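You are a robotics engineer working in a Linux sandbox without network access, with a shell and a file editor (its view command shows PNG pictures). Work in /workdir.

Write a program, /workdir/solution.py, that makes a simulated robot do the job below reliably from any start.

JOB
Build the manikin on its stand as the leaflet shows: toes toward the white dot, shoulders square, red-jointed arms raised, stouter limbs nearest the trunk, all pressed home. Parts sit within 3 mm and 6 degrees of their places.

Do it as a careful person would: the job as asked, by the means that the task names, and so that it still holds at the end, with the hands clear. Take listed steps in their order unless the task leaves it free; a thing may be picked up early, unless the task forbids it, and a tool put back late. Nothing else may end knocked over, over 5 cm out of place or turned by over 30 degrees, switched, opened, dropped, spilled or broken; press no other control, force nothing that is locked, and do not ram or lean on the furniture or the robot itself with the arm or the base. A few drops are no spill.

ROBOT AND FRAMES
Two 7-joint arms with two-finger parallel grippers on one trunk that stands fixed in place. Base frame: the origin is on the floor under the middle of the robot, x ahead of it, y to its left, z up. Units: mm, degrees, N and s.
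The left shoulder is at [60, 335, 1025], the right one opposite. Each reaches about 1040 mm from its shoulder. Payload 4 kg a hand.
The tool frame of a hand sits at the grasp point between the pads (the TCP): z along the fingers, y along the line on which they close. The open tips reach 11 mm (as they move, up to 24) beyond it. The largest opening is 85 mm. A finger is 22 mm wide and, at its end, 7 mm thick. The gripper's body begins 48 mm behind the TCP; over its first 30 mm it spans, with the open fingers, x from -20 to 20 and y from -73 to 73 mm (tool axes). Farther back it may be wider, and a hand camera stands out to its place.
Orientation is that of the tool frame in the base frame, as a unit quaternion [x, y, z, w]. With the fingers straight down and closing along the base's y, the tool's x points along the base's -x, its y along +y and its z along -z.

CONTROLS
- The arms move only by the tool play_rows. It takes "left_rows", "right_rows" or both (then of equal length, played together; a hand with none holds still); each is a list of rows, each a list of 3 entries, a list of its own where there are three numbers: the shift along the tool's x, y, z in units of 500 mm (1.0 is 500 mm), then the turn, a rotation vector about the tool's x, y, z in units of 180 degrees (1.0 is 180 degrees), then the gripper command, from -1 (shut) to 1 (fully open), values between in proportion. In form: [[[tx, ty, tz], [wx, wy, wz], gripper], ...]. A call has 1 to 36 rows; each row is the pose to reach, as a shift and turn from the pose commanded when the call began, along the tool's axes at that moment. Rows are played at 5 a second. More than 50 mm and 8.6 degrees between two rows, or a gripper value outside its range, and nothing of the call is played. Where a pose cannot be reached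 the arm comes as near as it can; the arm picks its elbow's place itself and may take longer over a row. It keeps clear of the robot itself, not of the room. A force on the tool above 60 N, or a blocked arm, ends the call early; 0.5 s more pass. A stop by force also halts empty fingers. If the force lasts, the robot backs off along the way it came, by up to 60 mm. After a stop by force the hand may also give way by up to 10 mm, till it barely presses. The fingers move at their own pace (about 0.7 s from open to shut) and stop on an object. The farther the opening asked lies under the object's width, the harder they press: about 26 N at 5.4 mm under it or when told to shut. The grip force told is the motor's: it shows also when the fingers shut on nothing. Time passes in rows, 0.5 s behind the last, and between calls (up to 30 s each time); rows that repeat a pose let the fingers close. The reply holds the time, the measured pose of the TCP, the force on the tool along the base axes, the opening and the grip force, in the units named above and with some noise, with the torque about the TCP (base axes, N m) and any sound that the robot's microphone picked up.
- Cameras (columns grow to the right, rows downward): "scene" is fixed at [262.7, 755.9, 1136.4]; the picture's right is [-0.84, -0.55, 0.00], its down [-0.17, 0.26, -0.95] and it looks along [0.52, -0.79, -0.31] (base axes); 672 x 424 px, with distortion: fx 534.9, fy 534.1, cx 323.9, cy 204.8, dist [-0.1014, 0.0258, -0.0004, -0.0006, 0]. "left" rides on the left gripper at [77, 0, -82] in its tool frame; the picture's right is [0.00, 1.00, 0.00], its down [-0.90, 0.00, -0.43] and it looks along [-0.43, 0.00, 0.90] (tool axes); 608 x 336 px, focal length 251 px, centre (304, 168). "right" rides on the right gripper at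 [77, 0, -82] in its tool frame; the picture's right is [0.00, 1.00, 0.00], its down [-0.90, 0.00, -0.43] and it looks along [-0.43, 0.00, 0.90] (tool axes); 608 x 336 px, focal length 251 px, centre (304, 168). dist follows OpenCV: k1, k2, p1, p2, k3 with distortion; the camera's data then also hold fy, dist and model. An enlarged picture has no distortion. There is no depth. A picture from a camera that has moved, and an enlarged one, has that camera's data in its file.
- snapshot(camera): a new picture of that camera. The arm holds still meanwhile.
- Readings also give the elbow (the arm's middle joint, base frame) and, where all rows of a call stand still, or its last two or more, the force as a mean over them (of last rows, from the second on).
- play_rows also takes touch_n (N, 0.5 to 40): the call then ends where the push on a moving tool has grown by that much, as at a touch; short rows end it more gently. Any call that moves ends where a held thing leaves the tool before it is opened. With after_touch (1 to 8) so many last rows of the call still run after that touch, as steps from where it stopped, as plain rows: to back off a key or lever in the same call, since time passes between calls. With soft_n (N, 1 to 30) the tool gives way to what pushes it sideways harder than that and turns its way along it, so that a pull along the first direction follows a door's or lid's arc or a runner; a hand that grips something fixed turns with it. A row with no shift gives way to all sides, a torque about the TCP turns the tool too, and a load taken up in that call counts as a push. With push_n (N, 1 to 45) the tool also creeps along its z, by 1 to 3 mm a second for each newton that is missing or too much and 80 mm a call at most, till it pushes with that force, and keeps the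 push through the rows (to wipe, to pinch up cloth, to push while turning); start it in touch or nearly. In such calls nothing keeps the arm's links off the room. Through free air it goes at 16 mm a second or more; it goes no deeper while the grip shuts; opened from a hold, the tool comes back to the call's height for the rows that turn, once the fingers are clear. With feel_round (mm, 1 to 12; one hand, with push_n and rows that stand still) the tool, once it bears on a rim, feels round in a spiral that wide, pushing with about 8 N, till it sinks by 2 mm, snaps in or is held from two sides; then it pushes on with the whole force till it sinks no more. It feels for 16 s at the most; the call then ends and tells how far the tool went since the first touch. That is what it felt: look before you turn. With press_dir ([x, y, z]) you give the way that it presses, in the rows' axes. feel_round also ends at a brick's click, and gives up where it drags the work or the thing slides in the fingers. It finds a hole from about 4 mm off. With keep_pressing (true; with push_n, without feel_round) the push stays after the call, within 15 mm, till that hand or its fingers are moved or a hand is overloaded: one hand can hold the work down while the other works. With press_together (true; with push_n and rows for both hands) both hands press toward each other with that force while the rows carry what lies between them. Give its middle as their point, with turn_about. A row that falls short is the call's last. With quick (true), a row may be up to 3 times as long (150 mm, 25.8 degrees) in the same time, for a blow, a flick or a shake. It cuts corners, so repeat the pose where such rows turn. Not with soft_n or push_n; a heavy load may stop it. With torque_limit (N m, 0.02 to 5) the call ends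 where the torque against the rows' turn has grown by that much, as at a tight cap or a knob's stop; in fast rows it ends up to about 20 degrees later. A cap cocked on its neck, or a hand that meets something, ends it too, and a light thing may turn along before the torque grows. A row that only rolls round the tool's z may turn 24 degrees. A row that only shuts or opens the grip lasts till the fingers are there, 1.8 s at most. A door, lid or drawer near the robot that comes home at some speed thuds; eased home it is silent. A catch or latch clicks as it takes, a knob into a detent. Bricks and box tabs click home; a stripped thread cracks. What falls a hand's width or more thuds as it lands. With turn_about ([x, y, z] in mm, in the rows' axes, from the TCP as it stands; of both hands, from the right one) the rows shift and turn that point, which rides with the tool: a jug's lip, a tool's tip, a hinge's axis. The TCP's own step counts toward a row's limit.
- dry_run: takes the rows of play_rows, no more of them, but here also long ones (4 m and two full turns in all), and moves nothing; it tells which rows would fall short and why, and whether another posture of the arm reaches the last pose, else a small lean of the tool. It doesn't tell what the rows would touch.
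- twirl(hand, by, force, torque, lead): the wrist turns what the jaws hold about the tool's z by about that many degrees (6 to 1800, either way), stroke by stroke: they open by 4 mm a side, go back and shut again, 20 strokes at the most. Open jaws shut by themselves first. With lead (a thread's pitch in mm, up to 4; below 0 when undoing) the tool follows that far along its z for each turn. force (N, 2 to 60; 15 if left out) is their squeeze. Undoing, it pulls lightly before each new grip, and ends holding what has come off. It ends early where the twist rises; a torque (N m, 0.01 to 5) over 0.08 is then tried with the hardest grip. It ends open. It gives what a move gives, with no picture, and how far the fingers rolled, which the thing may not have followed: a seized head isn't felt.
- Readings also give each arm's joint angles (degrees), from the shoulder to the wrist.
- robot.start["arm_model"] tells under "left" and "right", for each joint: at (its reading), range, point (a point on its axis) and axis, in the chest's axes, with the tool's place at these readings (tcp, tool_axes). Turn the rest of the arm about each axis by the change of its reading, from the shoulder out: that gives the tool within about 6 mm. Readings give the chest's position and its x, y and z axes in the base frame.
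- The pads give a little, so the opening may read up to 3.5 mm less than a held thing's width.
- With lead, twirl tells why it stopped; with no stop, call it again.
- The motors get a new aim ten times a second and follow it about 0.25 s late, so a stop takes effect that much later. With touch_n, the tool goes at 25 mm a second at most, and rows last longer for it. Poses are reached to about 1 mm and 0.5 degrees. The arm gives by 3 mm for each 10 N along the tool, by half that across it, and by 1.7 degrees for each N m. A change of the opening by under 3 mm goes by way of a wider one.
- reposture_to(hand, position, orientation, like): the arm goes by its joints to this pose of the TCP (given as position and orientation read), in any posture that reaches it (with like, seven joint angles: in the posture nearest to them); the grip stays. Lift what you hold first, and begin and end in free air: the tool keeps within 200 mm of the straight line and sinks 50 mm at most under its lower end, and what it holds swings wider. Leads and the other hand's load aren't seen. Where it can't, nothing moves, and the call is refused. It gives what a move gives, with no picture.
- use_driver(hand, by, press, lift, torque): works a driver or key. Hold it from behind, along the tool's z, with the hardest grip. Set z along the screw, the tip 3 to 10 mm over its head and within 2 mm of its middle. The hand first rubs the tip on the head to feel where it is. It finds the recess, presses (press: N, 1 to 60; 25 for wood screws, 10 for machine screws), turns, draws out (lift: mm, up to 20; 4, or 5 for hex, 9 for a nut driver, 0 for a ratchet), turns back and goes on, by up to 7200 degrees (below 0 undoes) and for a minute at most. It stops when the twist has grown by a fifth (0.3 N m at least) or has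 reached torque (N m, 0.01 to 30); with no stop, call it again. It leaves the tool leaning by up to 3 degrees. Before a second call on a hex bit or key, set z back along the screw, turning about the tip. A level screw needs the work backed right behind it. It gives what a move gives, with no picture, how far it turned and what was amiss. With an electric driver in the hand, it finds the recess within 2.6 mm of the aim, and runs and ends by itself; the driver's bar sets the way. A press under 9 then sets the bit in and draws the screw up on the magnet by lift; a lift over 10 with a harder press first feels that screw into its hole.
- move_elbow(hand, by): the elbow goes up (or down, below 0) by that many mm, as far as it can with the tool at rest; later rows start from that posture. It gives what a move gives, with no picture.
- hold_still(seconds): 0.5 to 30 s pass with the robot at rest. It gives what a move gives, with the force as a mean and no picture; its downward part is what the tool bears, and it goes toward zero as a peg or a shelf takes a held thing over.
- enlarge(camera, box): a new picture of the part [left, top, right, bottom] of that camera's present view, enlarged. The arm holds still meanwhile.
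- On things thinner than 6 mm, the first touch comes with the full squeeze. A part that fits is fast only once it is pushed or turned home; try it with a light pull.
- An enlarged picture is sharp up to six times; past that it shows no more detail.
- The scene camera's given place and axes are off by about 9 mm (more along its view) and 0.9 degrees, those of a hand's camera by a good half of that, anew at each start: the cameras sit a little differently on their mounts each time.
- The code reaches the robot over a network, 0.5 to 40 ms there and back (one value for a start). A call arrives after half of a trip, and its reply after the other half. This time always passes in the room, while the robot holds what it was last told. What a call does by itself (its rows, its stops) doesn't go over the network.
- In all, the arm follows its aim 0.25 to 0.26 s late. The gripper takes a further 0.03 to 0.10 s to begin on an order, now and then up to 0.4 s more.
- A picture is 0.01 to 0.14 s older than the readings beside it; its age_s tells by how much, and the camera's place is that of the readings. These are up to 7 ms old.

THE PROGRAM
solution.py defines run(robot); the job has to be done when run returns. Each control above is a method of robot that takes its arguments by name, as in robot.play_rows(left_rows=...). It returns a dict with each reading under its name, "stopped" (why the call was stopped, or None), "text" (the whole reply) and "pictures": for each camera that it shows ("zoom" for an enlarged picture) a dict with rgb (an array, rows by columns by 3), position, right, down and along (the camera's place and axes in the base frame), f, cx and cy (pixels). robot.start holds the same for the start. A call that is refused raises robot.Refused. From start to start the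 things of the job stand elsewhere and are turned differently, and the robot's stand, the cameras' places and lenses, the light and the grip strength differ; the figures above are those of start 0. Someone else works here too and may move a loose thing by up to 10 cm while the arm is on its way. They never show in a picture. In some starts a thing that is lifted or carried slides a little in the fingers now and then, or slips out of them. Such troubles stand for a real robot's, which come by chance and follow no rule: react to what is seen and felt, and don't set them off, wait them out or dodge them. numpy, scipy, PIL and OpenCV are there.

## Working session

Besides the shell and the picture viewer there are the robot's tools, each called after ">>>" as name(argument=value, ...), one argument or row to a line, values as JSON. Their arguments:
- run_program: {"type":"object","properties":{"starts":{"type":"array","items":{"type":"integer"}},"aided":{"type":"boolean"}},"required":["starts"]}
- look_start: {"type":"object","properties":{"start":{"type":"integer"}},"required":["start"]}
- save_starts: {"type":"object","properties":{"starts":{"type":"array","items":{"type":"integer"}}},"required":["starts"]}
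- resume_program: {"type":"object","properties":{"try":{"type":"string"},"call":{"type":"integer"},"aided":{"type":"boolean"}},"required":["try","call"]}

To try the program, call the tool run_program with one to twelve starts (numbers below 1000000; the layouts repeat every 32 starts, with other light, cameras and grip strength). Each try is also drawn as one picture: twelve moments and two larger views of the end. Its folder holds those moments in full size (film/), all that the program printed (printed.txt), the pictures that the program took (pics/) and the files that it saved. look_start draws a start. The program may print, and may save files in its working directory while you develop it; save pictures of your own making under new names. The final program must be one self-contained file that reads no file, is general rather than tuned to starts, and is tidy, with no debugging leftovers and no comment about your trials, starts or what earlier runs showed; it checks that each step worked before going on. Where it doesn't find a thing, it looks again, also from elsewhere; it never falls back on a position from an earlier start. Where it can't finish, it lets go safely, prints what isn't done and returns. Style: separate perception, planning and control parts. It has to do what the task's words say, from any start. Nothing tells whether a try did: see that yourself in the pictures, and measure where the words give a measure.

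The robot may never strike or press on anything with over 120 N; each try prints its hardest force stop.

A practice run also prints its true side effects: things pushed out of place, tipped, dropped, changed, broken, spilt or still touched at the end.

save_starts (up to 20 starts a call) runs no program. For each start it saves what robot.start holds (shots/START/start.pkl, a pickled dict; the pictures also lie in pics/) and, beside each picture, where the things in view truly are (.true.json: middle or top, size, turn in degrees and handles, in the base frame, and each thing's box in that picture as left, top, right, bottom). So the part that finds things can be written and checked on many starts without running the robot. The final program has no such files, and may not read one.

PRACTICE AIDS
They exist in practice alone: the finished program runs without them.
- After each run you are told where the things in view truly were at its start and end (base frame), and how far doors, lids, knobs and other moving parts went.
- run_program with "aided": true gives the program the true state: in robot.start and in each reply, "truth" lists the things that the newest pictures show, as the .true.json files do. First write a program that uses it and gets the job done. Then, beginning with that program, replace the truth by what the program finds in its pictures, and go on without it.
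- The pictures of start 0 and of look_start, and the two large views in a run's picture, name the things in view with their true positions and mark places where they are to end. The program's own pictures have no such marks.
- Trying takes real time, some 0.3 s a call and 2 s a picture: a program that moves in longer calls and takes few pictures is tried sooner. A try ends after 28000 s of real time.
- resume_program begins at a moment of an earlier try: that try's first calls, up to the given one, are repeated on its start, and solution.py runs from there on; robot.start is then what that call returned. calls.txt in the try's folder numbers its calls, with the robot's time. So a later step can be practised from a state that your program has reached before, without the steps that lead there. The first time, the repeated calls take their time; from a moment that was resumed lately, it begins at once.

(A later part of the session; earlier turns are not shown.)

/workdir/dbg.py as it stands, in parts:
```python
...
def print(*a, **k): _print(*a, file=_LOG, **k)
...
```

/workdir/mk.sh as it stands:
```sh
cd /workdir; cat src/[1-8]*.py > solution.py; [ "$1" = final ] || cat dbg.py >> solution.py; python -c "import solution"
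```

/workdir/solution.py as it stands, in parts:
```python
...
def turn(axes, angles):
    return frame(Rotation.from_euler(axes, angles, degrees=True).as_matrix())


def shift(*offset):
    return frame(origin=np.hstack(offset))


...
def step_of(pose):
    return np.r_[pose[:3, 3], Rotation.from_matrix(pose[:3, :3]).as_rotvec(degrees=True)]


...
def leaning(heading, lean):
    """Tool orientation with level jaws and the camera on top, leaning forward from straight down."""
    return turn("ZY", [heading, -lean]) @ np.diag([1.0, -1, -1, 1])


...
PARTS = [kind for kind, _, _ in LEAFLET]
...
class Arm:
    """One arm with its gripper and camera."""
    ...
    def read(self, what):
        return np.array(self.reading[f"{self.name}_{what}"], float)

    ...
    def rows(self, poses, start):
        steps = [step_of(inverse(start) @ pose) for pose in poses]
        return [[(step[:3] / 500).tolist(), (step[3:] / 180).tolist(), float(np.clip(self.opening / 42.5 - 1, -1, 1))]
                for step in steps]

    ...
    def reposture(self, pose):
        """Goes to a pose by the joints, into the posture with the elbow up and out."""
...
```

```bash
cd /workdir && ls runs | tail -30 && ls runs/025_start0 | head -20 && sed -n 1,110p runs/025_start0/log.txt | cut -c1-190
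```

```text
014_start0
014_start1
014_start2
014_start3
015_start3
016_start3
017_start0
017_start1
017_start2
017_start3
017_start4
017_start5
017_start6
017_start7
018_start6
019_start3
020_start3
021_start3
022_start3
023_start3
024_start3
025_start0
025_start1
025_start2
025_start3
025_start4
025_start6
026_start2
026_start6
027_start2
calls.txt
film
film.png
fit001.jpg
fit001.pkl
fit002.jpg
fit002.pkl
fit003.jpg
fit003.pkl
fit004.jpg
fit004.pkl
fit005.jpg
fit005.pkl
fit006.jpg
fit006.pkl
fit007.jpg
fit007.pkl
fit008.jpg
fit008.pkl
fit009.jpg
CAL 14 [ 770.    -33.66  757.83   -0.     -0.   -111.02] 0.72 [-3.81  3.29  6.92 -0.13  0.24 -0.16] [-2.5   0.71 -1.58 -0.22 -0.12 -0.48] [ 0.18 -0.68  0.76]
  id [682. 149. 762.] 1.89 ('upper arm', np.True_)
  id [659. 205. 762.] 1.96 ('foot', np.True_)
  id [664. 252. 762.] 1.97 ('hand', np.True_)
  id [768. 167. 762.] 1.88 ('shin', np.True_)
  id [740. 264. 762.] 1.98 ('hip block', np.True_)
  id [655. 302. 762.] 1.94 ('waist ball', np.True_)
  id [653. 353. 762.] 1.96 ('forearm', np.True_)
  id [746. 355. 762.] 1.89 ('thigh', np.True_)
  id [ 686. -210.  762.] 1.96 ('foot', np.True_)
  id [ 694. -257.  762.] 1.97 ('hand', np.True_)
  id [ 695. -307.  762.] 1.98 ('upper arm', np.True_)
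  id [ 790. -221.  762.] 1.9 ('shin', np.True_)
  id [ 780. -315.  762.] 1.93 ('chest', np.True_)
  id [ 691. -359.  762.] 1.97 ('head', np.True_)
  id [ 684. -409.  762.] 1.96 ('forearm', np.True_)
  id [ 776. -410.  762.] 1.91 ('thigh', np.True_)
STATE 45 0
PLAN foot left at [664. 202. 755.] az 8 -21 lean 45 w 14.4 cost 1.8 2.6
  fit1 pick foot [ 0.45  0.26  0.   -0.   -0.   -0.48] 1.00 [(151, 100)] at [671.53 203.14 748.82] tilt 0.0
  fit2 pick foot [ 0.02 -0.05  0.02 -0.    0.    0.05] 1.00 [(146, 100)] at [671.55 203.1  748.83] tilt 0.0
  fingers left 0 13.3 25.6 [ 0.09 -0.06 -0.27] [  -8.   62.  -46.  112.  127.   60. -130.] 116.3
  fit3 see_bearers stand [ 0.28  0.06 -0.08 -0.09  0.05 -0.  ] 0.95 [(220, 95)] at [770.28 -33.6  757.75] tilt 0.1
  fit4 see_held foot [ 0.3  -0.77  0.3   0.09 -0.03 -1.34] 0.96 [(36, 86), (80, 100)] at [750.44 -11.04 771.89] tilt 0.2
  fit5 see_bearers stand [-0.11 -0.17  0.15 -0.04  0.03  0.  ] 0.91 [(81, 92), (136, 90)] at [770.18 -33.77 757.9 ] tilt 0.2
  seat [760.89 -17.16 785.71] [-0.15 -0.11  9.15]
   >> left 129.6 follow  ['heard: snap']
    [760.44 -17.07 786.16] [-0.5 -0.4  2.6] [ 0.   -0.02 -0.04] 13.3 heard: snap
    [760.44 -17.07 786.16] [-0.5 -0.1  2.4] [ 0.03 -0.01 -0.03] 13.3 heard: snap
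  fingers left 16.8 16.8 0.1 [ 0.05 -0.22  0.37] [  6.  68. -45.  80. 115.  35. -91.] 133.2
  fit6 mount foot [0.31 0.09 0.09 0.27 0.64 0.1 ] 0.95 [(145, 100), (176, 91)] at [774.56 -22.06 758.4 ] tilt 0.6
  DEV foot [ 0.   -0.11  0.53 -0.35 -0.24  0.06]
STATE 70 1
PLAN foot right at [ 692. -207.  755.] az -5 -21 lean 45 w 14.4 cost 1.8 5.4
  fit7 pick foot [-0.22  0.07  0.   -0.    0.    0.02] 1.00 [(148, 100)] at [ 698.92 -207.21  748.79] tilt 0.0
  fit8 pick foot [-0.16  0.13  0.01 -0.    0.   -0.01] 1.00 [(148, 100)] at [ 698.76 -207.08  748.8 ] tilt 0.0
  fingers right 0 13.4 25.9 [-0.18 -0.02  0.09] [ -10.   63.  -46.  108.  128.   55. -124.] 148.1
  fit9 see_bearers stand [-0.4   0.11 -0.2   0.16  0.09  0.  ] 0.98 [(166, 98)] at [769.79 -33.67 757.69] tilt 0.2
  fit10 see_held foot [ 0.04 -0.81 -0.07 -0.   -0.06  0.16] 0.85 [(34, 85)] at [739.34 -34.54 770.42] tilt 0.4
  fit11 see_held foot [-0.13 -1.08 -1.19 -0.11  2.9  -1.36] 0.71 [(54, 87), (14, 7)] at [739.95 -34.51 769.36] tilt 2.6
  fit12 see_held foot [-0.39 -0.99 -2.38 -0.22  3.78 -1.81] 0.61 [(52, 86), (22, 0)] at [740.27 -34.71 768.19] tilt 3.5
  fit13 see_bearers stand [-0.03  0.25  0.36  0.07  0.04  0.  ] 0.92 [(73, 89), (74, 94)] at [769.77 -33.42 758.03] tilt 0.2
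  seat [750.77 -39.72 785.99] [0.67 0.11 9.42]
   >> right 162.4 follow  ['heard: snap']
    [750.64 -39.7  786.4 ] [-0.5  0.7  1.9] [-0.07 -0.02  0.02] 13.4 heard: snap
  fingers right 16.9 17.4 0.0 [0.08 0.23 0.39] [  18.   72.  -45.   67.  100.   68. -110.] 164.8
  fit14 mount foot [ 0.04 -0.07  0.09 -0.38  0.5   0.1 ] 0.95 [(144, 99), (163, 92)] at [765.12 -45.18 758.49] tilt 0.8
  DEV foot [ 0.14 -0.13  0.46 -0.36 -0.58  0.15]
STATE 95 2
PLAN shin left at [755. 174. 771.] az -10 -31 lean 45 w 14.4 cost 0.0 0.1
  fit15 pick shin [ 0.82 -0.34  0.03 -0.    0.    0.  ] 0.99 [(167, 99)] at [755.89 173.91 748.89] tilt 0.0
  fit16 pick shin [ 0.21  0.12  0.05 -0.    0.   -0.  ] 0.98 [(163, 97)] at [756.11 174.03 748.94] tilt 0.0
  fingers left 0 13.4 26.2 [ 0.05  0.05 -0.17] [ -13.   64.  -46.   98.  129.   37. -105.] 181.3
  fit17 see_bearers foot [-0.1  -0.06 -0.03  0.01  0.01 -0.  ] 0.99 [(101, 99)] at [774.46 -22.12 758.37] tilt 0.6
  fit18 see_held shin [-0.23 -0.85 -0.49  0.43 -0.74  0.  ] 0.91 [(79, 88), (107, 93)] at [750.58  -8.69 783.51] tilt 1.2
  fit19 see_bearers foot [ 0.13  0.31 -0.26  0.01  0.01  0.  ] 1.00 [(72, 100), (76, 100)] at [774.59 -21.81 758.11] tilt 0.6
  seat [766.6  -17.25 812.25] [-0.31  0.14  9.32]
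   >> left 192.2 follow  ['heard: snap']
    [766.79 -17.52 811.76] [-0.3 -1.1  2.2] [-0.07 -0.03  0.03] 13.4 heard: snap
  fingers left 16.9 17.4 0.0 [-0.15 -0.11  0.32] [  5.  64. -39.  79. 105.  21. -75.] 195.0
  fit20 mount shin [-0.28  0.1   0.39 -0.4  -0.14  0.  ] 0.96 [(139, 96), (172, 95)] at [774.52 -21.92 770.97] tilt 0.3
  DEV shin [ 0.01  0.26 -0.07  0.03 -0.18 -0.04]
STATE 117 3
PLAN shin right at [ 777. -225.  771.] az 10 59 lean 45 w 14.4 cost 0.0 0.4
  fit21 pick shin [ 0.21  0.83  0.03 -0.    0.   -0.  ] 0.99 [(164, 99)] at [ 777.55 -223.98  748.94] tilt 0.0
  fit22 pick shin [ 0.05 -0.19  0.04 -0.    0.   -0.  ] 0.98 [(166, 97)] at [ 777.61 -224.17  748.98] tilt 0.0
  fingers right 0 13.8 25.6 [ 0.01 -0.31  0.11] [ -16.   61.  -40.   96.  130.   28. -105.] 210.7
  fit23 see_bearers foot [ 0.19 -0.08 -0.03 -0.    0.02  0.  ] 0.97 [(124, 96)] at [765.3  -45.26 758.45] tilt 0.8
  fit24 see_held shin [-0.29 -0.95  0.    1.03 -0.17  0.  ] 0.86 [(100, 71), (124, 97)] at [751.54 -68.39 786.15] tilt 0.7
  fit25 see_held shin [-0.28 -1.07 -0.14  1.56 -0.24  0.  ] 0.87 [(98, 89), (122, 85)] at [751.65 -68.52 786.01] tilt 1.2
  fit26 see_held shin [-0.32 -0.88 -0.12  1.26 -0.32  0.  ] 0.83 [(100, 67), (123, 95)] at [751.67 -68.53 786.03] tilt 1.0
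  fit27 see_bearers foot [-0.2  -0.1  -0.12  0.01  0.    0.  ] 0.99 [(99, 100), (82, 97)] at [765.11 -45.36 758.34] tilt 0.8
  seat [759.52 -55.81 815.04] [0.19 0.28 9.68]
   >> right 226.6 follow  ['heard: snap']
    [759.51 -55.93 814.82] [1.  0.4 2. ] [-0.01 -0.1  -0.01] 13.8 heard: snap
  fingers right 17.3 17.7 0.0 [-0.04 -0.27  0.29] [ -3.  62. -22.  71. 142. -27. -94.] 228.8
  fit28 mount shin [ 0.16  0.39 -0.1  -0.43 -0.36  0.  ] 0.96 [(98, 95), (179, 95)] at [765.47 -45.33 770.97] tilt 0.5
  DEV shin [ 0.23 -0.12 -0.06 -0.42 -0.49 -0.11]
STATE 142 4
PLAN thigh left at [732. 352. 772.] az -0 -31 lean 45 w 19.6 cost 0.0 0.0
  fit29 pick thigh [ 0.25 -0.23  0.03 -0.    0.   -0.  ] 0.99 [(180, 99)] at [731.84 352.06 748.91] tilt 0.0
  fit30 pick thigh [ 0.48  0.46  0.05 -0.    0.   -0.  ] 0.97 [(185, 96)] at [732.32 352.52 748.96] tilt 0.0
  fingers left 0 18.9 25.8 [ 0.19 -0.05  0.03] [ -33.   63.  -49.  106.  135.   38. -106.] 246.3
  fit31 see_bearers shin [-0.28  0.05  0.01 -0.   -0.01 -0.  ] 0.94 [(88, 94)] at [774.25 -21.87 770.98] tilt 0.3
  fit32 see_held thigh [ 0.18  0.22  0.44  0.04 -0.12  0.  ] 0.88 [(100, 76), (138, 96)] at [752.17  -7.92 826.77] tilt 0.4
  fit33 see_bearers shin [ 0.11  0.1   0.02  0.01  0.01 -0.  ] 0.98 [(51, 100), (58, 96)] at [774.35 -21.77 771.  ] tilt 0.3
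  seat [767.6  -17.68 857.58] [ 0.18 -0.76  9.68]
   >> left 262.1 follow  ['heard: snap']
    [767.28 -17.94 857.96] [-0.5 -1.1  0.7] [-0.08  0.03 -0.01] 18.9 heard: snap
  fingers left 22.4 22.4 0.2 [-0.22 -0.1  -0.03] [  2.  62. -46.  77.  90.  25. -59.] 264.6
  fit34 mount thigh [ 0.07  0.31 -0.27  0.01  0.43  0.  ] 0.95 [(161, 94), (201, 95)] at [774.38 -21.66 815.15] tilt 0.4
  DEV thigh [-0.12 -0.18  0.11 -0.11 -0.05 -0.04]
STATE 168 5
PLAN thigh right at [ 761. -404.  772.] az -10 59 lean 45 w 19.6 cost 0.0 0.5
  fit35 pick thigh [ 0.02  0.68  0.03 -0.    0.   -0.  ] 1.00 [(180, 100)] at [ 761.44 -403.24  748.96] tilt 0.0
  fit36 pick thigh [ 0.05  0.14  0.04 -0.    0.    0.  ] 0.96 [(188, 95)] at [ 761.49 -403.1   748.99] tilt 0.0
  fingers right 0 19.0 25.9 [-0.15  0.06 -0.12] [ -33.   64.  -49.   99.  128.   40. -104.] 280.4
  fit37 see_bearers shin [ 0.08  0.05  0.02  0.01  0.03 -0.  ] 0.94 [(143, 94)] at [765.53 -45.28 770.99] tilt 0.5
  fit38 see_held thigh [ 0.02  0.12 -0.32  0.39  0.16  0.  ] 0.91 [(98, 85), (92, 95)] at [753.14 -68.48 828.3 ] tilt 0.2
  fit39 see_bearers shin [-0.12 -0.08 -0.02 -0.    0.01  0.  ] 0.94 [(40, 100), (82, 91)] at [765.41 -45.36 770.97] tilt 0.5
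  seat [759.97 -55.17 861.37] [ 0.84 -0.09 10.35]
   >> right 296.2 follow  ['heard: snap']
    [760.61 -55.26 861.42] [-0.   0.3  2.4] [ 0.03 -0.04 -0.05] 19.0 heard: snap
  fingers right 22.5 23.0 0.0 [0.07 0.07 0.46] [-20.  81. -82.  69.  67.  43.  16.] 298.6
  fit40 mount thigh [-0.49 -0.11 -0.05 -1.22 -0.02 -0.  ] 0.89 [(116, 88), (172, 89)] at [765.69 -45.41 815.04] tilt 0.8
  DEV thigh [ 0.27 -0.09  0.01 -0.72 -0.53 -0.18]
STATE 193 6
PLAN hip block left at [744. 263. 760.] az 8 -21 lean 45 w 43.7 cost 1.2 1.3
  fit41 pick hip block [ 0.59 -0.11  0.03 -0.    0.   -0.  ] 0.93 [(208, 92)] at [744.1  263.12 748.89] tilt 0.0
  fit42 pick hip block [ 0.15 -0.12  0.08 -0.    0.   -0.12] 0.91 [(202, 90)] at [744.25 263.   748.98] tilt 0.0
```

```bash
cd /workdir && cat t7.py dev.py exp.sh tile.py; nproc; free -g
```

```text
import sys, pickle, glob, re
from solution import *
import solution as S
np.set_printoptions(precision=2, suppress=True, linewidth=170)
KINDS = {k.name: k for k in PARTS + [STAND]}
def load(f):
    name, pose, pics, _, mounts, spread, about, wide, others = pickle.load(open(f, 'rb'))
    views = [View(p, Mount(*m)) for p, m in zip(pics, mounts)]
    oth = []
    for n, p, pts in others:
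        if n == 'fingers': oth.append(Body(Kind('fingers', 360, *[Piece('black', q) for q in pts.reshape(-1, 8, 3)]), p))
        elif n in KINDS: oth.append(Body(KINDS[n], p))
    return Body(KINDS[name], pose), views, oth, about
def draw(view, b, others, txt):
    im = np.clip(view.rgb, 0, 255).astype(np.uint8).copy()
    o = trace(b, view, others)
    if len(o.points):
        px = view.project(apply(b.pose, o.points)); off, ok = view.edges(px, o.normals, 3); ok &= abs(off) < 2
        for p, k in zip(px, ok): cv2.circle(im, tuple((p * 16).astype(int).tolist()), 12, (0, 255, 0) if k else (255, 0, 255), -1, cv2.LINE_AA, 4)
    cv2.putText(im, txt, (4, 14), 0, .5, (255, 255, 0), 1, cv2.LINE_AA)
    return im
def firsts(run):
    prev = False
    for l in open(run + '/log.txt'):
        if l.startswith('PLAN'): prev = True; hand = 'L' if ' left ' in l else 'R'
        m = re.match(r'  fit(\d+) see_held', l)
        if m and prev: prev = False; yield f'{run}/fit{int(m[1]):03}.pkl', hand
if __name__ == '__main__':
  for run in sys.argv[1:]:
    for f, hand in firsts(run):
        b, views, oth, about = load(f)
        r = fit(b, views, [1, 0.8, 1, 4, 1.5, 1.5 * (b.kind.period > 0)], oth, about)
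        T = views[0].tool; ax = r.body.pose[:3, 2]; jaws = T[:3, 1]
        g = apply(inverse(T) @ r.body.pose, (0, *GRIP_POINTS[b.kind][0]))
        print(f[9:], hand, '%-10s' % b.kind.name, 'y %5.2f roll %5.1f pitch %5.1f' % (g[1], np.degrees(ax @ jaws), np.degrees(ax @ np.cross(jaws, UP))), '%.2f' % r.support, [(len(h), int(100 * h.mean())) for h in r.hits])
import glob,pickle,time,sys
exec(''.join(open(f).read() for f in sorted(glob.glob('/workdir/src/[1-8]*.py'))))
np.set_printoptions(precision=2,suppress=True,linewidth=190)
def draw(view,bodies,others=(),col=(0,255,0)):
    im=np.clip(view.rgb,0,255).astype(np.uint8).copy()
    for b in bodies:
        o=trace(b,view,[x for x in list(others)+list(bodies) if x is not b])
        if not len(o.points): continue
        px=view.project(apply(b.pose,o.points)); off,ok=view.edges(px,o.normals,3); ok&=abs(off)<2
        for p,k in zip(px,ok): cv2.circle(im,tuple((p*16).astype(int).tolist()),12,col if k else (255,0,255),-1,cv2.LINE_AA,4)
    return im
def sheet(T,cols,name='v/a.png',scale=1):
    T=list(T)+[T[0]*0]*(-len(T)%cols)
    im=np.vstack([np.hstack(T[i:i+cols]) for i in range(0,len(T),cols)])
    cv2.imwrite(name,cv2.resize(im,None,fx=scale,fy=scale,interpolation=cv2.INTER_AREA)[...,::-1])
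# usage: sh exp.sh statefile < body   (body of function exp(b, robot))
cd /workdir; echo $1 > resume.txt; cat src/[1-8]*.py dbg.py > solution.py
( echo; echo "def _exp(b):"; echo "    L, R = b.arms['left'], b.arms['right']; robot = L.robot"; sed 's/^/    /'; echo "Builder.build = _exp" ) >> solution.py
python -c "import solution"
import sys
from PIL import Image, ImageDraw
def tile(out, files, cols=2, scale=1.0):
    ims=[Image.open(f).convert('RGB') for f in files]
    ims=[i.resize((int(i.width*scale),int(i.height*scale)),Image.LANCZOS) for i in ims]
    w=max(i.width for i in ims); h=max(i.height for i in ims)
    rows=(len(ims)+cols-1)//cols
    o=Image.new('RGB',(w*cols,h*rows))
    for k,i in enumerate(ims):
        ImageDraw.Draw(i).text((3,3),files[k].split('/')[-1],fill=(255,255,0))
        o.paste(i,((k%cols)*w,(k//cols)*h))
    o.save(out)
if __name__=='__main__':
    tile(sys.argv[1],sys.argv[4:],int(sys.argv[2]),float(sys.argv[3]))
2
               total        used        free      shared  buff/cache   available
Mem:               3           0           3           0           0           3
Swap:              0           0           0
```

```bash
cd /workdir && sed -n 110,260p runs/025_start0/log.txt | grep -v "pick\|STATE" | cut -c1-170; cat runs/025_start0/printed.txt | cut -c1-600
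```

```text
  fingers left 0 40.6 25.5 [0.09 0.26 0.3 ] [ -18.   66.  -50.  100.  127.   52. -112.] 312.5
  fit43 see_bearers thigh [ 0.16 -0.47 -0.04 -0.01 -0.02 -0.  ] 0.94 [(108, 94)] at [774.55 -22.13 815.11] tilt 0.3
  fit44 see_bearers thigh [-0.03 -0.83 -0.01  0.    0.06 -0.  ] 0.99 [(147, 99)] at [765.64 -46.23 815.03] tilt 0.8
  fit45 see_held hip block [ 0.02  0.37 -0.34 -0.2  -0.71  0.51] 0.91 [(119, 85), (124, 95)] at [744.96 -24.76 880.88] tilt 1.0
  fit46 see_bearers thigh [ 0.11  0.3  -0.16 -0.02 -0.01 -0.  ] 0.97 [(68, 98), (102, 96)] at [774.66 -21.84 814.95] tilt 0.3
  fit47 see_bearers thigh [0.11 0.23 0.   0.02 0.03 0.  ] 0.98 [(65, 98), (103, 98)] at [765.74 -45.99 815.03] tilt 0.8
  seat [763.34 -30.95 891.27] [ 0.39  0.15 16.48]
    [763.73 -31.2  891.05] [-1.  -0.2  3.8] [ 0.07 -0.02  0.01] 40.6 
    [763.93 -31.2  890.95] [-0.4  0.   4.6] [ 0.09 -0.08 -0.01] 40.6 
    [764.23 -31.4  890.85] [-0.9  0.4  6.4] [ 0.13 -0.05  0.01] 40.6 
    [764.03 -31.3  890.75] [-0.3 -0.3  8.5] [ 0.11 -0.08  0.01] 40.6 
    [764.93 -31.7  890.85] [-1.5  0.1 11.7] [ 0.   -0.1  -0.02] 40.6 
    [763.73 -31.2  890.65] [-0.2 -0.6  7.1] [ 0.02 -0.02  0.01] 40.6 
    [763.23 -31.2  890.85] [ 0.5 -0.4  3.2] [-0.03 -0.06  0.02] 40.6 
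    [763.13 -31.2  890.85] [ 0.1 -0.4  1.9] [ 0.01 -0.02  0.04] 40.6 
  fingers left 44.1 44.1 0.1 [ 0.1  -0.13  0.14] [  3.  64. -58.  76. 101.  42. -72.] 341.4
  fit48 mount hip block [ 0.08  0.01  0.53  0.42  0.17 -0.5 ] 0.97 [(145, 94), (167, 100)] at [770.38 -33.98 861.14] tilt 0.2
  DEV hip block [ 0.27  0.33  0.1   0.01  0.04 -0.14]
PLAN waist ball left at [658. 302. 756.] az 10 -61 lean 45 w 22.7 cost 1.2 3.0
  fingers left 0 22.8 25.7 [ 0.15 -0.26  0.19] [ -23.   63.  -50.  119.  135.   60. -127.] 356.6
  fit51 see_bearers hip block [-0.13  0.04  0.06 -0.   -0.02  0.  ] 1.00 [(135, 100)] at [770.25 -33.94 861.2 ] tilt 0.2
  fit52 see_held waist ball [-0.01 -0.37 -0.   -0.07 -0.22 -0.  ] 0.88 [(101, 90), (87, 86)] at [759.7  -10.42 895.35] tilt 0.4
  fit53 see_bearers hip block [ 0.07  0.06  0.1  -0.01 -0.01  0.  ] 0.94 [(83, 84), (135, 100)] at [770.32 -33.88 861.29] tilt 0.2
  seat [766.09 -25.97 909.98] [0.1  0.26 9.69]
   >> left 370.3 follow  ['heard: snap']
    [765.49 -25.81 909.46] [0.  0.  1.7] [ 0.01 -0.03  0.01] 22.8 heard: snap
  fingers left 26.3 26.8 0.0 [0.16 0.16 0.22] [  12.   55.   -8.   62.  136.  -38. -104.] 372.7
  fit54 mount waist ball [ 0.27 -0.1   0.54  0.29  0.32 -0.  ] 0.86 [(135, 87), (165, 84)] at [770.12 -33.89 883.36] tilt 0.4
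  DEV waist ball [ 0.23  0.15  0.32 -0.17 -0.01  0.05]
PLAN chest right at [ 770. -314.  768.] az -5 -21 lean 45 w 68.0 cost 0.0 0.5
  fingers right 0 67.7 26.1 [-0.08  0.15  0.14] [ 15.  54.  17.  98.  12. -16. -28.] 387.8
  fit57 see_bearers waist ball [-0.32  0.49 -0.03 -0.01  0.01  0.  ] 0.95 [(110, 95)] at [769.81 -33.41 883.32] tilt 0.4
  fit58 see_held chest [-0.26 -0.49  0.14 -0.6  -0.05  0.05] 0.98 [(261, 98)] at [747.08 -24.39 910.84] tilt 0.7
  fit59 see_bearers waist ball [ 0.05 -0.02 -0.02 -0.01  0.   -0.  ] 1.00 [(53, 100), (21, 100)] at [769.86 -33.43 883.3 ] tilt 0.4
  seat [766.16 -32.32 928.87] [-0.73 -0.55 10.14]
   >> right 402.2 follow  ['heard: snap']
    [766.33 -32.68 929.22] [0.3 0.  1.2] [ 0.01  0.   -0.02] 67.7 heard: snap
  fingers right 71.2 71.2 0.1 [-0.14  0.17  0.08] [ 57.  60.  51.  61.  -8.  42. -53.] 404.8
  fit60 mount chest [-0.14  0.16 -0.15  0.03 -0.35 -0.04] 0.97 [(286, 98), (154, 92)] at [770.07 -33.77 897.49] tilt 0.1
  DEV chest [ 0.17 -0.19  0.46  0.36 -0.05  0.14]
PLAN head right at [ 685. -357.  767.] az -0 19 lean 45 w 22.9 cost 0.0 0.1
  fingers right 0 23.1 25.7 [-0.3  -0.03  0.23] [ 10.  50.  20. 117.  24. -34. -30.] 421.2
  fit63 see_bearers chest [ 0.07  0.16 -0.1   0.    0.05  0.  ] 0.95 [(238, 94)] at [770.12 -33.6  897.39] tilt 0.1
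  fit64 see_held head [ 0.02  0.86 -0.14 -0.45  0.33 -0.  ] 0.92 [(56, 91), (69, 92)] at [744.89 -43.63 949.47] tilt 0.4
  fit65 see_bearers chest [ 0.11 -0.11 -0.14 -0.    0.04  0.  ] 0.95 [(102, 98), (216, 93)] at [770.21 -33.71 897.25] tilt 0.1
  seat [761.67 -36.97 972.05] [-0.27 -0.11  9.48]
   >> right 437.4 follow stopped in row 6 (right hand): the force on the tool changed by as muc []
    [762.6  -37.99 977.43] [-0.5  0.2  3.2] [0.05 0.   0.02] 23.1 
    [762.8  -37.79 977.43] [-0.2  0.1  3.6] [ 0.04 -0.08  0.05] 23.1 
    [762.2  -38.09 976.73] [-0.6  0.2  4.1] [ 0.01 -0.03 -0.01] 23.1 
    [762.5  -37.29 976.33] [-0.4  0.2  5.2] [ 0.03 -0.06  0.01] 23.1 
    [763.2  -37.09 975.43] [-0.2 -0.3  6.5] [ 0.   -0.04  0.01] 23.1 
   >> right 445.4 nudge  ['heard: snap']
    [763.6  -37.69 971.63] [-0.7 -0.1  5.2] [ 0.01 -0.05 -0.01] 23.1 heard: snap
    [762.5  -38.39 971.63] [-0.3  0.4  2.5] [ 0.05 -0.04  0.05] 23.1 heard: snap
  fingers right 26.6 26.2 0.1 [-0.02 -0.06  0.37] [ 15.  41. -17.  79.  45.  20. -41.] 448.0
  fit66 mount head [-0.77  1.12 -0.56 -0.46  0.22  0.  ] 0.97 [(67, 91), (154, 100)] at [770.52 -34.14 935.35] tilt 0.3
  DEV head [ 0.4  -0.07 -0.68  0.1  -0.5  -0.33]
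PLAN upper arm left at [677. 154. 767.] az -20 -71 lean 45 w 14.4 cost 1.2 2.2
  fingers left 0 14.3 25.7 [ 0.06  0.12 -0.12] [ -19.   65.  -51.  113.  143.   42. -109.] 469.5
  fit69 see_bearers chest [ 0.13  0.05  0.04 -0.01  0.    0.  ] 1.00 [(124, 100)] at [770.34 -33.67 897.3 ] tilt 0.1
  fit70 see_held upper arm [ 0.39  0.45 -0.53  0.2   1.08  0.  ] 0.81 [(81, 56), (129, 96)] at [768.44  14.1  943.87] tilt 1.3
  fit71 see_held upper arm [ 0.38  0.46 -0.54  0.31  1.38  0.  ] 0.81 [(81, 58), (129, 95)] at [768.43  13.97 943.86] tilt 1.6
  fit72 see_held upper arm [ 0.4   0.46 -0.55  0.64  1.57  0.  ] 0.80 [(82, 58), (129, 93)] at [768.33  13.9  943.85] tilt 1.9
  fit73 see_bearers chest [ 0.25  0.09  0.11  0.01  0.   -0.  ] 0.87 [(82, 78), (67, 98)] at [770.6  -33.57 897.41] tilt 0.1
  seat [774.29   8.53 961.29] [-0.08  0.08  8.47]
   >> left 486.5 nudge  ['heard: snap']
    [774.11   8.51 960.66] [-0.2  0.   2.6] [-0.08  0.01 -0.01] 14.3 heard: snap
    [774.11   8.61 960.66] [-0.3 -0.1  3.1] [-0.08  0.01 -0.01] 14.3 heard: snap
    [774.11   8.71 960.86] [-0.3 -0.5  1.3] [-0.03  0.01  0.  ] 14.3 heard: snap
  fingers left 17.8 17.8 0.0 [-0.03  0.02  0.03] [   8.   56.   -6.   48.  141.  -58. -103.] 490.1
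  fit74 mount upper arm [ 0.05 -0.06  0.44  0.09  0.14 -0.  ] 0.81 [(111, 72), (87, 90)] at [779.93  -8.75 931.48] tilt 0.2
  DEV upper arm [-0.07 -0.24  0.43  0.14  0.03 -0.16]
PLAN upper arm right at [ 690. -307.  767.] az -0 69 lean 45 w 14.4 cost 0.0 0.7
  fingers right 0 14.1 25.7 [-0.25 -0.06 -0.14] [  9.  48.   8. 116.   3. -29. -10.] 505.5
  fit77 see_bearers chest [-0.15 -0.35 -0.01 -0.01  0.04  0.  ] 0.95 [(160, 95)] at [770.44 -33.92 897.4 ] tilt 0.1
  fit78 see_held upper arm [-0.42 -0.4  -0.19  0.01 -0.3   0.  ] 0.97 [(86, 94), (118, 99)] at [751.32 -82.43 943.98] tilt 0.6
  fit79 see_bearers chest [ 0.05 -0.25 -0.05 -0.    0.03  0.  ] 0.96 [(54, 94), (115, 96)] at [770.48 -34.18 897.35] tilt 0.1
  seat [756.66 -70.91 964.1 ] [0.18 0.12 9.03]
   >> right 520.0 follow  ['heard: snap']
    [756.04 -70.69 963.83] [-0.4 -0.6  1.8] [ 0.01 -0.07  0.01] 14.1 heard: snap
  fingers right 17.6 17.6 0.1 [-0.02  0.1   0.15] [-20.  71. -80.  59.  42.  53.  39.] 522.5
  fit80 mount upper arm [ 0.33  0.06  0.25 -0.8   0.19 -0.  ] 0.89 [(60, 86), (163, 90)] at [760.86 -58.84 931.4 ] tilt 0.7
  DEV upper arm [ 0.06 -0.37  0.38 -0.68 -0.17 -0.46]
PLAN forearm left at [651. 352. 764.] az -0 -21 lean 35 w 11.3 cost 0.2 0.7
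  fingers left 0 11.3 25.8 [-0.08 -0.02  0.13] [ -28.   52.  -37.  114.  127.   27. -111.] 536.8
  fit83 see_bearers upper arm [-0.21 -0.02  0.01  0.   -0.    0.  ] 0.94 [(71, 94)] at [779.72  -8.76 931.48] tilt 0.1
  fit84 see_held forearm [-0.09 -0.    0.15 -0.42  0.2   0.  ] 0.81 [(70, 87), (64, 73)] at [754.88   2.51 981.62] tilt 0.5
  fit85 see_held forearm [-0.09 -0.06  0.14 -0.63  0.33  0.  ] 0.83 [(69, 85), (64, 81)] at [754.95   2.61 981.62] tilt 0.7
  fit86 see_held forearm [-0.01 -0.18  0.1  -1.09  0.07  0.  ] 0.84 [(69, 85), (63, 82)] at [754.9    2.89 981.58] tilt 1.2
  fit87 see_bearers upper arm [ 0.03 -0.36  0.13  0.   -0.01  0.  ] 0.94 [(55, 96), (65, 92)] at [779.75  -9.13 931.62] tilt 0.1
  seat [770.38  -5.67 997.47] [0.47 0.3  9.67]
   >> left 553.0 follow  ['heard: snap']
    [770.86  -4.07 996.84] [ 0.4 -0.4  1.3] [-0.04 -0.05 -0.03] 11.3 heard: snap
  fingers left 14.8 14.2 0.0 [-0.08 -0.32  0.24] [  8.  54. -50.  55.  56.  54. -32.] 555.4
  fit88 mount forearm [-0.56 -1.04  0.57  0.36  0.44 -0.  ] 0.93 [(99, 96), (164, 90)] at [779.74  -8.59 968.61] tilt 0.5
  DEV forearm [-0.32 -0.5   0.57 -0.26 -0.03  0.07]
PLAN forearm right at [ 681. -407.  764.] az -10 19 lean 35 w 11.3 cost 0.2 0.8
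  fingers right 0 11.2 25.2 [ 0.06  0.23 -0.01] [  5.  47.  16. 109.  36. -12. -45.] 570.6
  fit91 see_bearers upper arm [-0.36  0.08 -0.    0.01  0.   -0.  ] 0.89 [(120, 89)] at [760.49 -58.75 931.4 ] tilt 0.7
  fit92 see_held forearm [ 0.09 -0.95  0.18  0.21 -0.04  0.  ] 0.86 [(72, 90), (64, 81)] at [734.84 -66.53 981.36] tilt 0.5
  fit93 see_held forearm [ 0.09 -0.94  0.18  0.26 -0.02 -0.  ] 0.86 [(72, 90), (64, 81)] at [734.86 -66.55 981.36] tilt 0.4
  fit94 see_held forearm [ 0.09 -0.87  0.12  0.47 -0.04 -0.  ] 0.85 [(73, 91), (63, 77)] at [734.89 -66.67 981.3 ] tilt 0.4
  fit95 see_bearers upper arm [-0.05  0.07  0.03  0.01  0.    0.  ] 0.91 [(48, 93), (114, 90)] at [760.45 -58.67 931.43] tilt 0.7
  seat [751.14 -62.   997.  ] [0.01 0.4  7.97]
   >> right 586.4 follow  ['heard: snap']
    [751.15 -62.4  997.17] [-0.5 -0.3  1.9] [-0.02 -0.03 -0.03] 11.2 heard: snap
  fingers right 14.7 14.5 0.0 [-0.32 -0.24  0.05] [  8.  42. -27.  69.  32.  40. -23.] 589.0
  fit96 mount forearm [ 0.05  0.32  0.04 -0.55  0.32  0.  ] 0.90 [(74, 97), (173, 86)] at [760.65 -58.41 968.66] tilt 0.5
  DEV forearm [-0.26 -0.36  0.64 -0.36 -0.18 -0.09]
PLAN hand left at [664. 253. 762.] az 5 -21 lean 45 w 13.5 cost 0.0 0.4
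  fingers left 0 13.0 25.8 [0.12 0.05 0.14] [ 42.  55.  38. 118.  10. -26. -48.] 606.7
  fit99 see_bearers forearm [-0.01 -0.18  0.01 -0.02 -0.03 -0.  ] 0.94 [(111, 93)] at [779.74  -8.78 968.62] tilt 0.5
  fit100 see_held hand [-0.13 -0.22  0.14 -0.16  0.28 -0.12] 0.92 [(38, 100), (26, 80)] at [ 755.24    1.67 1013.03] tilt 0.2
  fit101 see_bearers forearm [-0.01  0.05 -0.07 -0.02 -0.03 -0.  ] 0.94 [(59, 91), (121, 95)] at [779.74  -8.73 968.55] tilt 0.4
  seat [ 768.51   -4.58 1027.25] [0.69 0.23 9.91]
   >> left 621.4 follow  ['heard: snap']
    [ 770.4    -3.95 1027.26] [0.5 0.4 2.7] [ 0.   -0.04  0.02] 13.0 heard: snap
    [ 769.9    -3.95 1027.46] [0.8 0.3 1.4] [-0.02 -0.01  0.02] 13.0 heard: snap
  fingers left 16.5 16.4 0.0 [-0.12 -0.08  0.35] [ 23.  40.  -8.  68.  19.  29. -19.] 625.0
  fit102 mount hand [-1.21 -0.42 -0.2  -0.08 -0.19  0.02] 0.99 [(94, 100), (128, 97)] at [780.04  -8.63 999.5 ] tilt 0.3
  DEV hand [-0.4  -0.33  0.46 -0.07 -0.04 -0.24]
PLAN hand right at [ 694. -257.  762.] az -10 -21 lean 45 w 13.5 cost 0.0 0.8
```

View /workdir/runs/025_start0/film.png

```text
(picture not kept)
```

```bash
cd /workdir && grep -n -B8 -A6 "left the tool" runs/017_start5/log.txt | cut -c1-220 | head -40; grep -h ">>" runs/0{14,17,25}_*/log.txt | grep -v "heard: snap\|changed by as" | cut -c1-200 | head -20; cat t5.py | head -40
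```

```text
47-  fingers left 16.8 17.0 0.0 [ 0.04 -0.02  0.24] [  23.   74.  -45.   61.   98.   72. -111.] 161.6
48-  fit13 mount foot [ 0.34 -1.21 -0.69 -0.23  0.77  2.76] [0.99 0.99] at [752.92   9.91 757.54] tilt 1.2
49-  DEV foot [ 0.27 -0.52  0.41 -0.85  0.21  2.65]
50-STATE 92 2
51-PLAN shin right at [ 758. -217.  770.] az 10 21 lean 45 w 14.4 cost 0.0 0.0
52-  fit14 pick shin [ 0.95  0.5   0.03 -0.    0.   -0.  ] [0.96] at [ 758.85 -216.9   748.33] tilt 0.0
53-  fit15 pick shin [ 0.7  -0.    0.05 -0.    0.    0.  ] [0.97] at [ 759.55 -216.91  748.38] tilt 0.0
54-  fingers right 0 14.0 22.9 [ 0.18 -0.07  0.16] [ -19.   63.  -46.   99.  131.   33. -104.] 178.8
55:   >> right 182.5 follow stopped in row 8 (right hand): the held thing left the tool; the commanded pose is now the measured one ['stopped in row 8 (right hand): the held thing left the tool; the commanded pose is now
56:SETBACK the right arm was stopped: stopped in row 8 (right hand): the held thing left the tool; the commanded pose is now the measured one
57-  fit16 find_figure figure [-0.65 -0.68 -0.    0.   -0.    0.01] [0.85 0.82] at [757.08  -2.03 757.13] tilt 0.3
58-  id [697. 167. 761.] 1.89 ('upper arm', np.True_)
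59-  id [696. 270. 761.] 1.98 ('hand', np.True_)
60-  id [785. 171. 761.] 1.87 ('shin', np.True_)
61-  id [772. 268. 761.] 1.97 ('hip block', np.True_)
62-  id [702. 371. 761.] 1.95 ('forearm', np.True_)
   >> right 182.5 follow stopped in row 8 (right hand): the held thing left the tool; the commanded pose is now the measured one ['stopped in row 8 (right hand): the held thing left the tool; the comm
   >> left 474.6 follow None ['heard: pop, pop, pop, pop, pop, pop, thud, thud']
   >> right 403.2 follow None ['heard: pop, pop, pop']
   >> left 426.8 follow None ['heard: thud']
from dev import *
import json
K={k.name:k for k in PARTS}
for s in map(int,sys.argv[1:]):
    t=json.load(open(f'shots/{s}/pics/000_scene.true.json')); t=t['things'] if 'things' in t else t
    st=[x for x in t if 'stand' in x['name']][0]; S=Body(STAND,shift(*st['centre'][:2],758)@turn('z',st['yaw'])@shift(0,6,0))
    loose=[Body(K[x['name'][8:]],shift(*x['centre'][:2],749)@turn('z',x['yaw'])@shift(0,7.3*('foot' in x['name']),0)) for x in t if x['name'][8:] in K]
    if len(loose)<16:
        f=[b for b in loose if b.kind is FOOT and b.centre[1]<0]
        if f and sum(b.kind is HAND for b in loose)<2: loose.append(Body(HAND,f[0].pose@shift(50,-7.3,0)))
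    mats=[]
    for sg,k in ((1,HIP),(-1,CHEST)):
        b=[b for b in loose if b.kind is k][0]; mats.append(Body(Kind('mat',180,block((-120,-80,0),(120,80,9))),b.pose@shift(0,-40,-9)))
    G=Ground(740.,S,mats); R={n:Reach(g,np.array([60,335*g,1025.])) for n,g in SIDES.items()}
    fig=[S]; print('start',s,st['centre'],st['yaw']+90,len(loose))
    for kind,h,xs in LEAFLET:
        xs=list(xs)
        while xs:
            t0=time.time()
            m,i=plan_step(R,[p for p in loose if p.kind is kind],[S.pose@shift(x,0,h) for x in xs],loose+fig,G)
            if not m: print('  NO PLAN',kind.name); fig.append(Body(kind,S.pose@shift(xs.pop(),0,h))); continue
            x=xs[i]; xs.remove(x); loose.remove(m.part)
            a,b=m.taken@m.grasp.tool,m.left@m.grasp.tool
            if len(sys.argv)<4 or m.cost>3.2: print(f'  {kind.name:10} {m.hand:5} y{m.part.centre[1]:5.0f} x{x:5} az {bearing(a[:3,2]):4.0f} {bearing(b[:3,2]):4.0f} lean {angle_between(a[:3,2],-UP):.0f} gcost {m.grasp.cost:.1f} cost {m.cost:.1f} gap {clearance(a,gripper_boxes(m.grasp.width+11),loose+fig,G):.1f} {clearance(b,gripper_boxes(m.grasp.width+3.5),loose+fig,G):.1f} t {time.time()-t0:.1f}')
            fig.append(Body(kind,m.left))
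```

```bash
cd /workdir && sh mk.sh final && python - <<'E'
from solution import *
for k in PARTS: print(k.name, [tuple(step_of(r)[3:].round()) for r in k.rests])
E
tail -32 runs/025_start6/log.txt | grep -v "  id" | cut -c1-180; grep -n -B12 -A8 "DEV upper" runs/025_start6/log.txt | cut -c1-170 | head -60
```

```text
foot [(np.float64(0.0), np.float64(0.0), np.float64(0.0)), (np.float64(90.0), np.float64(0.0), np.float64(0.0)), (np.float64(151.0), np.float64(0.0), np.float64(0.0)), (np.float64(-119.0), np.float64(-0.0), np.float64(-0.0)), (np.float64(-90.0), np.float64(-0.0), np.float64(-0.0)), (np.float64(0.0), np.float64(90.0), np.float64(0.0)), (np.float64(-0.0), np.float64(-90.0), np.float64(-0.0))]
shin [(np.float64(0.0), np.float64(0.0), np.float64(0.0)), (np.float64(86.0), np.float64(0.0), np.float64(0.0))]
thigh [(np.float64(0.0), np.float64(0.0), np.float64(0.0)), (np.float64(84.0), np.float64(0.0), np.float64(0.0))]
hip block [(np.float64(0.0), np.float64(0.0), np.float64(0.0)), (np.float64(98.0), np.float64(0.0), np.float64(0.0))]
waist ball [(np.float64(0.0), np.float64(0.0), np.float64(0.0))]
chest [(np.float64(0.0), np.float64(0.0), np.float64(0.0)), (np.float64(82.0), np.float64(0.0), np.float64(0.0))]
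head [(np.float64(0.0), np.float64(0.0), np.float64(0.0)), (np.float64(74.0), np.float64(0.0), np.float64(0.0)), (np.float64(180.0), np.float64(0.0), np.float64(0.0))]
upper arm [(np.float64(0.0), np.float64(0.0), np.float64(0.0)), (np.float64(88.0), np.float64(0.0), np.float64(0.0))]
forearm [(np.float64(0.0), np.float64(0.0), np.float64(0.0)), (np.float64(91.0), np.float64(0.0), np.float64(0.0))]
hand [(np.float64(0.0), np.float64(0.0), np.float64(0.0)), (np.float64(94.0), np.float64(0.0), np.float64(0.0))]
    _save(s); return _ap(s, *a)
                     ~~~^^^^^^^
  File "solution.py", line 1241, in add_part
    raise Setback(f"no {kind.name} can be taken")
<run_path>.Setback: no forearm can be taken

During handling of the above exception, another exception occurred:

Traceback (most recent call last):
  File "solution.py", line 1378, in run
    else: _run(robot)
          ~~~~^^^^^^^
  File "solution.py", line 1274, in run
    Builder(robot).build()
    ~~~~~~~~~~~~~~~~~~~~^^
  File "solution.py", line 1266, in build
    self.survey()
    ~~~~~~~~~~~^^
  File "solution.py", line 1126, in survey
    self.find_figure()
    ~~~~~~~~~~~~~~~~^^
  File "solution.py", line 1114, in find_figure
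    found = fit(whole, [view for view in views if view], [2, 2, 0, 0, 0, 2], self.hands)
  File "solution.py", line 1299, in fit
    cv2.imwrite(f'fit{_N[0]:03}.jpg', np.hstack([_draw(v, f.body, others, f'{_N[0]} {who} {body.kind.name}') for v in views])[..., ::-1])
                                      ~~~~~~~~~^^^^^^^^^^^^^^^^^^^^^^^^^^^^^^^^^^^^^^^^^^^^^^^^^^^^^^^^^^^^^^^^^^^^^^^^^^^^^^
ValueError: need at least one array to concatenate

REAL 954 CPU 94
184-  fingers left 0 14.2 23.8 [-0.08 -0.16 -0.1 ] [ -14.   63.  -48.  108.  136.   44. -114.] 479.5
185-  fit69 see_bearers chest [ 0.25  0.54  0.19 -0.05 -0.01  0.  ] 0.96 [(195, 96)] at [759.4   32.64 897.59] tilt 0.3
186-  fit70 see_held upper arm [-0.15  0.39  0.07  0.13 -0.3  -0.  ] 0.94 [(75, 88), (118, 97)] at [745.27  83.4  942.77] tilt 0.4
187-  fit71 see_bearers chest [-0.08 -0.33  0.19 -0.03 -0.    0.  ] 0.95 [(50, 92), (138, 96)] at [759.32  32.3  897.78] tilt 0.3
188-  seat [750.42  70.23 964.98] [-0.06 -0.07  9.68]
189-   >> left 492.4 follow stopped in row 5 (left hand): the force on the tool changed by as much []
190-    [749.66  68.86 970.86] [-0.  -0.   0.1] [ 0.   -0.02  0.03] 14.2 
191-   >> left 496.9 nudge  ['heard: snap']
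192-    [750.16  71.46 964.76] [-0.4 -0.5  3.2] [-0.08  0.02 -0.03] 14.2 heard: snap
193-    [749.36  70.96 965.06] [-0.3 -0.5  1.6] [-0.03 -0.02 -0.03] 14.2 heard: snap
194-  fingers left 17.7 17.4 0.0 [0.17 0.05 0.3 ] [  0.  54.  -9.  53. 140. -63. -93.] 499.3
195-  fit72 mount upper arm [ 0.58 -0.94  0.03 -0.36  0.21 -0.  ] 0.91 [(59, 91), (155, 90)] at [752.7   57.76 931.88] tilt 0.4
196:  DEV upper arm [ 0.65  0.53  0.74  0.36 -0.3   0.01]
197-STATE 346 11
198-PLAN upper arm right at [ 688. -307.  768.] az -0 74 lean 45 w 14.4 cost 0.4 1.5
199-  fit73 pick upper arm [ 0.32  0.18  0.03 -0.    0.    0.  ] 0.99 [(166, 99)] at [ 688.64 -306.63  749.13] tilt 0.0
200-  fit74 pick upper arm [-0.13 -0.04  0.05 -0.    0.    0.  ] 1.00 [(168, 100)] at [ 688.51 -306.67  749.18] tilt 0.0
201-  fingers right 0 14.0 23.9 [-0.15 -0.03 -0.07] [ -27.   61.  -45.  116.  143.   45. -122.] 516.2
202-  fit75 see_bearers chest [-0.03  0.28 -0.    0.01  0.01  0.  ] 0.99 [(113, 99)] at [759.29  32.58 897.78] tilt 0.3
203-  fit76 see_held upper arm [-0.02  0.17  0.11  0.59 -0.3  -0.  ] 0.98 [(88, 95), (125, 99)] at [758.94 -19.31 943.59] tilt 0.8
204-  fit77 see_bearers chest [ 0.01 -0.07 -0.03  0.01 -0.    0.  ] 0.97 [(72, 95), (68, 98)] at [759.29  32.52 897.75] tilt 0.3
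--
207-    [762.42  -8.69 968.59] [ 0.3 -0.2  3. ] [ 0.04  0.   -0.01] 14.0 
208-    [763.72  -8.39 968.19] [ 0.1 -0.2  3.4] [ 0.04 -0.01 -0.01] 14.0 
209-    [763.32  -8.79 967.79] [ 0.5 -0.5  6.3] [ 0.06 -0.01 -0.01] 14.0 
210-    [763.22  -8.79 968.09] [ 0.4 -0.3  3.8] [ 0.06 -0.05 -0.01] 14.0 
211-    [762.42  -8.99 968.89] [0.1 0.3 0.5] [0.04 0.   0.01] 14.0 
212-  fit78 see_held upper arm [ 0.04 -0.05 -0.06 -0.06 -0.18 -0.  ] 0.98 [(89, 97), (127, 97)] at [756.81 -18.68 944.62] tilt 0.1
213-  fit79 see_bearers chest [-0.15  0.25  0.08 -0.    0.    0.  ] 0.96 [(70, 94), (69, 97)] at [759.15  32.76 897.83] tilt 0.3
214-  seat [760.92  -9.08 961.15] [ 0.06 -1.65  8.48]
215-   >> right 547.2 follow stopped in row 5 (right hand): the force on the tool changed by as muc ['heard: snap']
216-    [762.28 -10.74 967.73] [ 0.1  0.3 -0.7] [0.02 0.02 0.  ] 14.0 heard: snap
217-  fingers right 17.5 17.1 0.0 [-0.09 -0.01 -0.21] [   4.   57.  -16.   48.  148.  -58. -104.] 549.6
218-  fit80 mount upper arm [-1.72  0.21 -1.83  0.44 -0.06  0.  ] 0.50 [(99, 96), (107, 6)] at [765.23   5.77 936.59] tilt 0.5
219:  DEV upper arm [-0.12 -1.24  5.49  0.45  0.08 -0.09]
220-STATE 385 12
221-PLAN forearm left at [655. 363. 765.] az 0 -26 lean 35 w 11.3 cost 0.2 0.8
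222-  fit81 pick forearm [-0.03  0.18  0.02  0.    0.    0.  ] 0.98 [(132, 97)] at [654.91 362.79 749.08] tilt 0.0
223-  fit82 pick forearm [0.12 0.27 0.04 0.   0.   0.  ] 1.00 [(140, 100)] at [655.03 363.06 749.11] tilt 0.0
224-  fingers left 0 10.7 23.7 [ 0.35 -0.11  0.67] [ -33.   54.  -43.  113.  123.   30. -103.] 566.4
225-  fit83 see_bearers upper arm [-0.68  0.31  0.04 -0.    0.01 -0.  ] 0.91 [(113, 91)] at [752.02  58.08 931.92] tilt 0.5
226-  fit84 see_held forearm [ 0.45 -0.68  0.15  0.97 -0.01  0.  ] 0.98 [(81, 100), (73, 95)] at [727.22  72.16 982.26] tilt 0.9
227-  fit85 see_bearers upper arm [ 0.03  0.09 -0.01  0.01  0.02 -0.  ] 0.87 [(36, 86), (106, 87)] at [752.04  58.17 931.91] tilt 0.5
```

```bash
cd /workdir && grep -l "dry_run" runs/*/calls.txt | head; grep -rh -i "fall short\|falls short\|would \|another posture" runs/*/printed.txt runs/*/log.txt 2>/dev/null | cut -c1-420 | sort | uniq -c | sort -rn | head -8; grep -h "CAL" runs/0{17,25}*/log.txt | cut -c1-75
```

```text
CAL 14 [ 770.11  -33.61  757.73   -0.     -0.   -110.99] 0.67 [-3.78  2.73 
CAL 14 [761.68 -56.56 757.44  -0.    -0.   -92.29] 0.72 [-2.26 -2.05 -2.14 
CAL 14 [742.54 -29.69 757.29   0.     0.   -79.17] 0.86 [ 0.38  1.33  2.5  
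CAL 14 [743.77 -54.59 757.81  -0.    -0.   -90.07] 0.84 [ 1.85 -2.1   7.56 
CAL 14 [755.11 -54.95 757.64   0.     0.   -81.94] 0.56 [-0.8  -1.02 -3.08 
CAL 14 [757.35  -1.82 757.24   0.     0.   -69.27] 0.92 [-2.94 -4.14 -4.9  
CAL 14 [759.47  32.77 757.8    0.     0.   -76.43] 0.47 [ 0.29 -4.1  10.07 
CAL 14 [ 758.31   15.69  757.73   -0.     -0.   -108.72] 0.44 [ 1.33  3.25 
CAL 14 [ 770.    -33.66  757.83   -0.     -0.   -111.02] 0.72 [-3.81  3.29 
CAL 14 [761.65 -56.42 757.65  -0.    -0.   -92.26] 0.67 [-2.28 -1.75 -2.32 
CAL 14 [742.35 -29.52 757.38   0.     0.   -79.23] 0.85 [ 0.5   1.1   2.14 
CAL 14 [743.79 -54.9  757.83  -0.    -0.   -90.1 ] 0.59 [ 2.02 -2.3   7.76 
CAL 14 [755.36 -55.08 757.47   0.     0.   -81.96] 0.64 [-1.1  -1.1  -2.8  
CAL 14 [759.53  32.69 758.06   0.     0.   -76.37] 0.51 [ 0.65 -4.42  9.77 
```

```bash
cd /workdir && cat src/[1-5]*.py > solution.py && cat >> solution.py <<'E'

def run(robot):
    np.set_printoptions(precision=1, suppress=True, linewidth=170)
    a = Arm(robot, 'left')
    a.reposture(shift(540, 300, 900) @ leaning(-10, 52))
    print(a.read('joint angles'))
    for k, goal in enumerate([shift(700, 200, 800) @ leaning(-20, 45), shift(700, 200, 800) @ leaning(-20, 10) @ turn('z', 170), shift(700, 200, 800) @ leaning(-20, 10) @ turn('z', -170), shift(1100, 200, 800) @ leaning(-20, 10), shift(760, 0, 850) @ leaning(-30, 90)]):
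        r = robot.dry_run(left_rows=a.rows([goal], a.pose))
        print(k, {x: y for x, y in r.items() if x not in ('text',)}, r['text'][:900])
E
```

```text
(no output)
```

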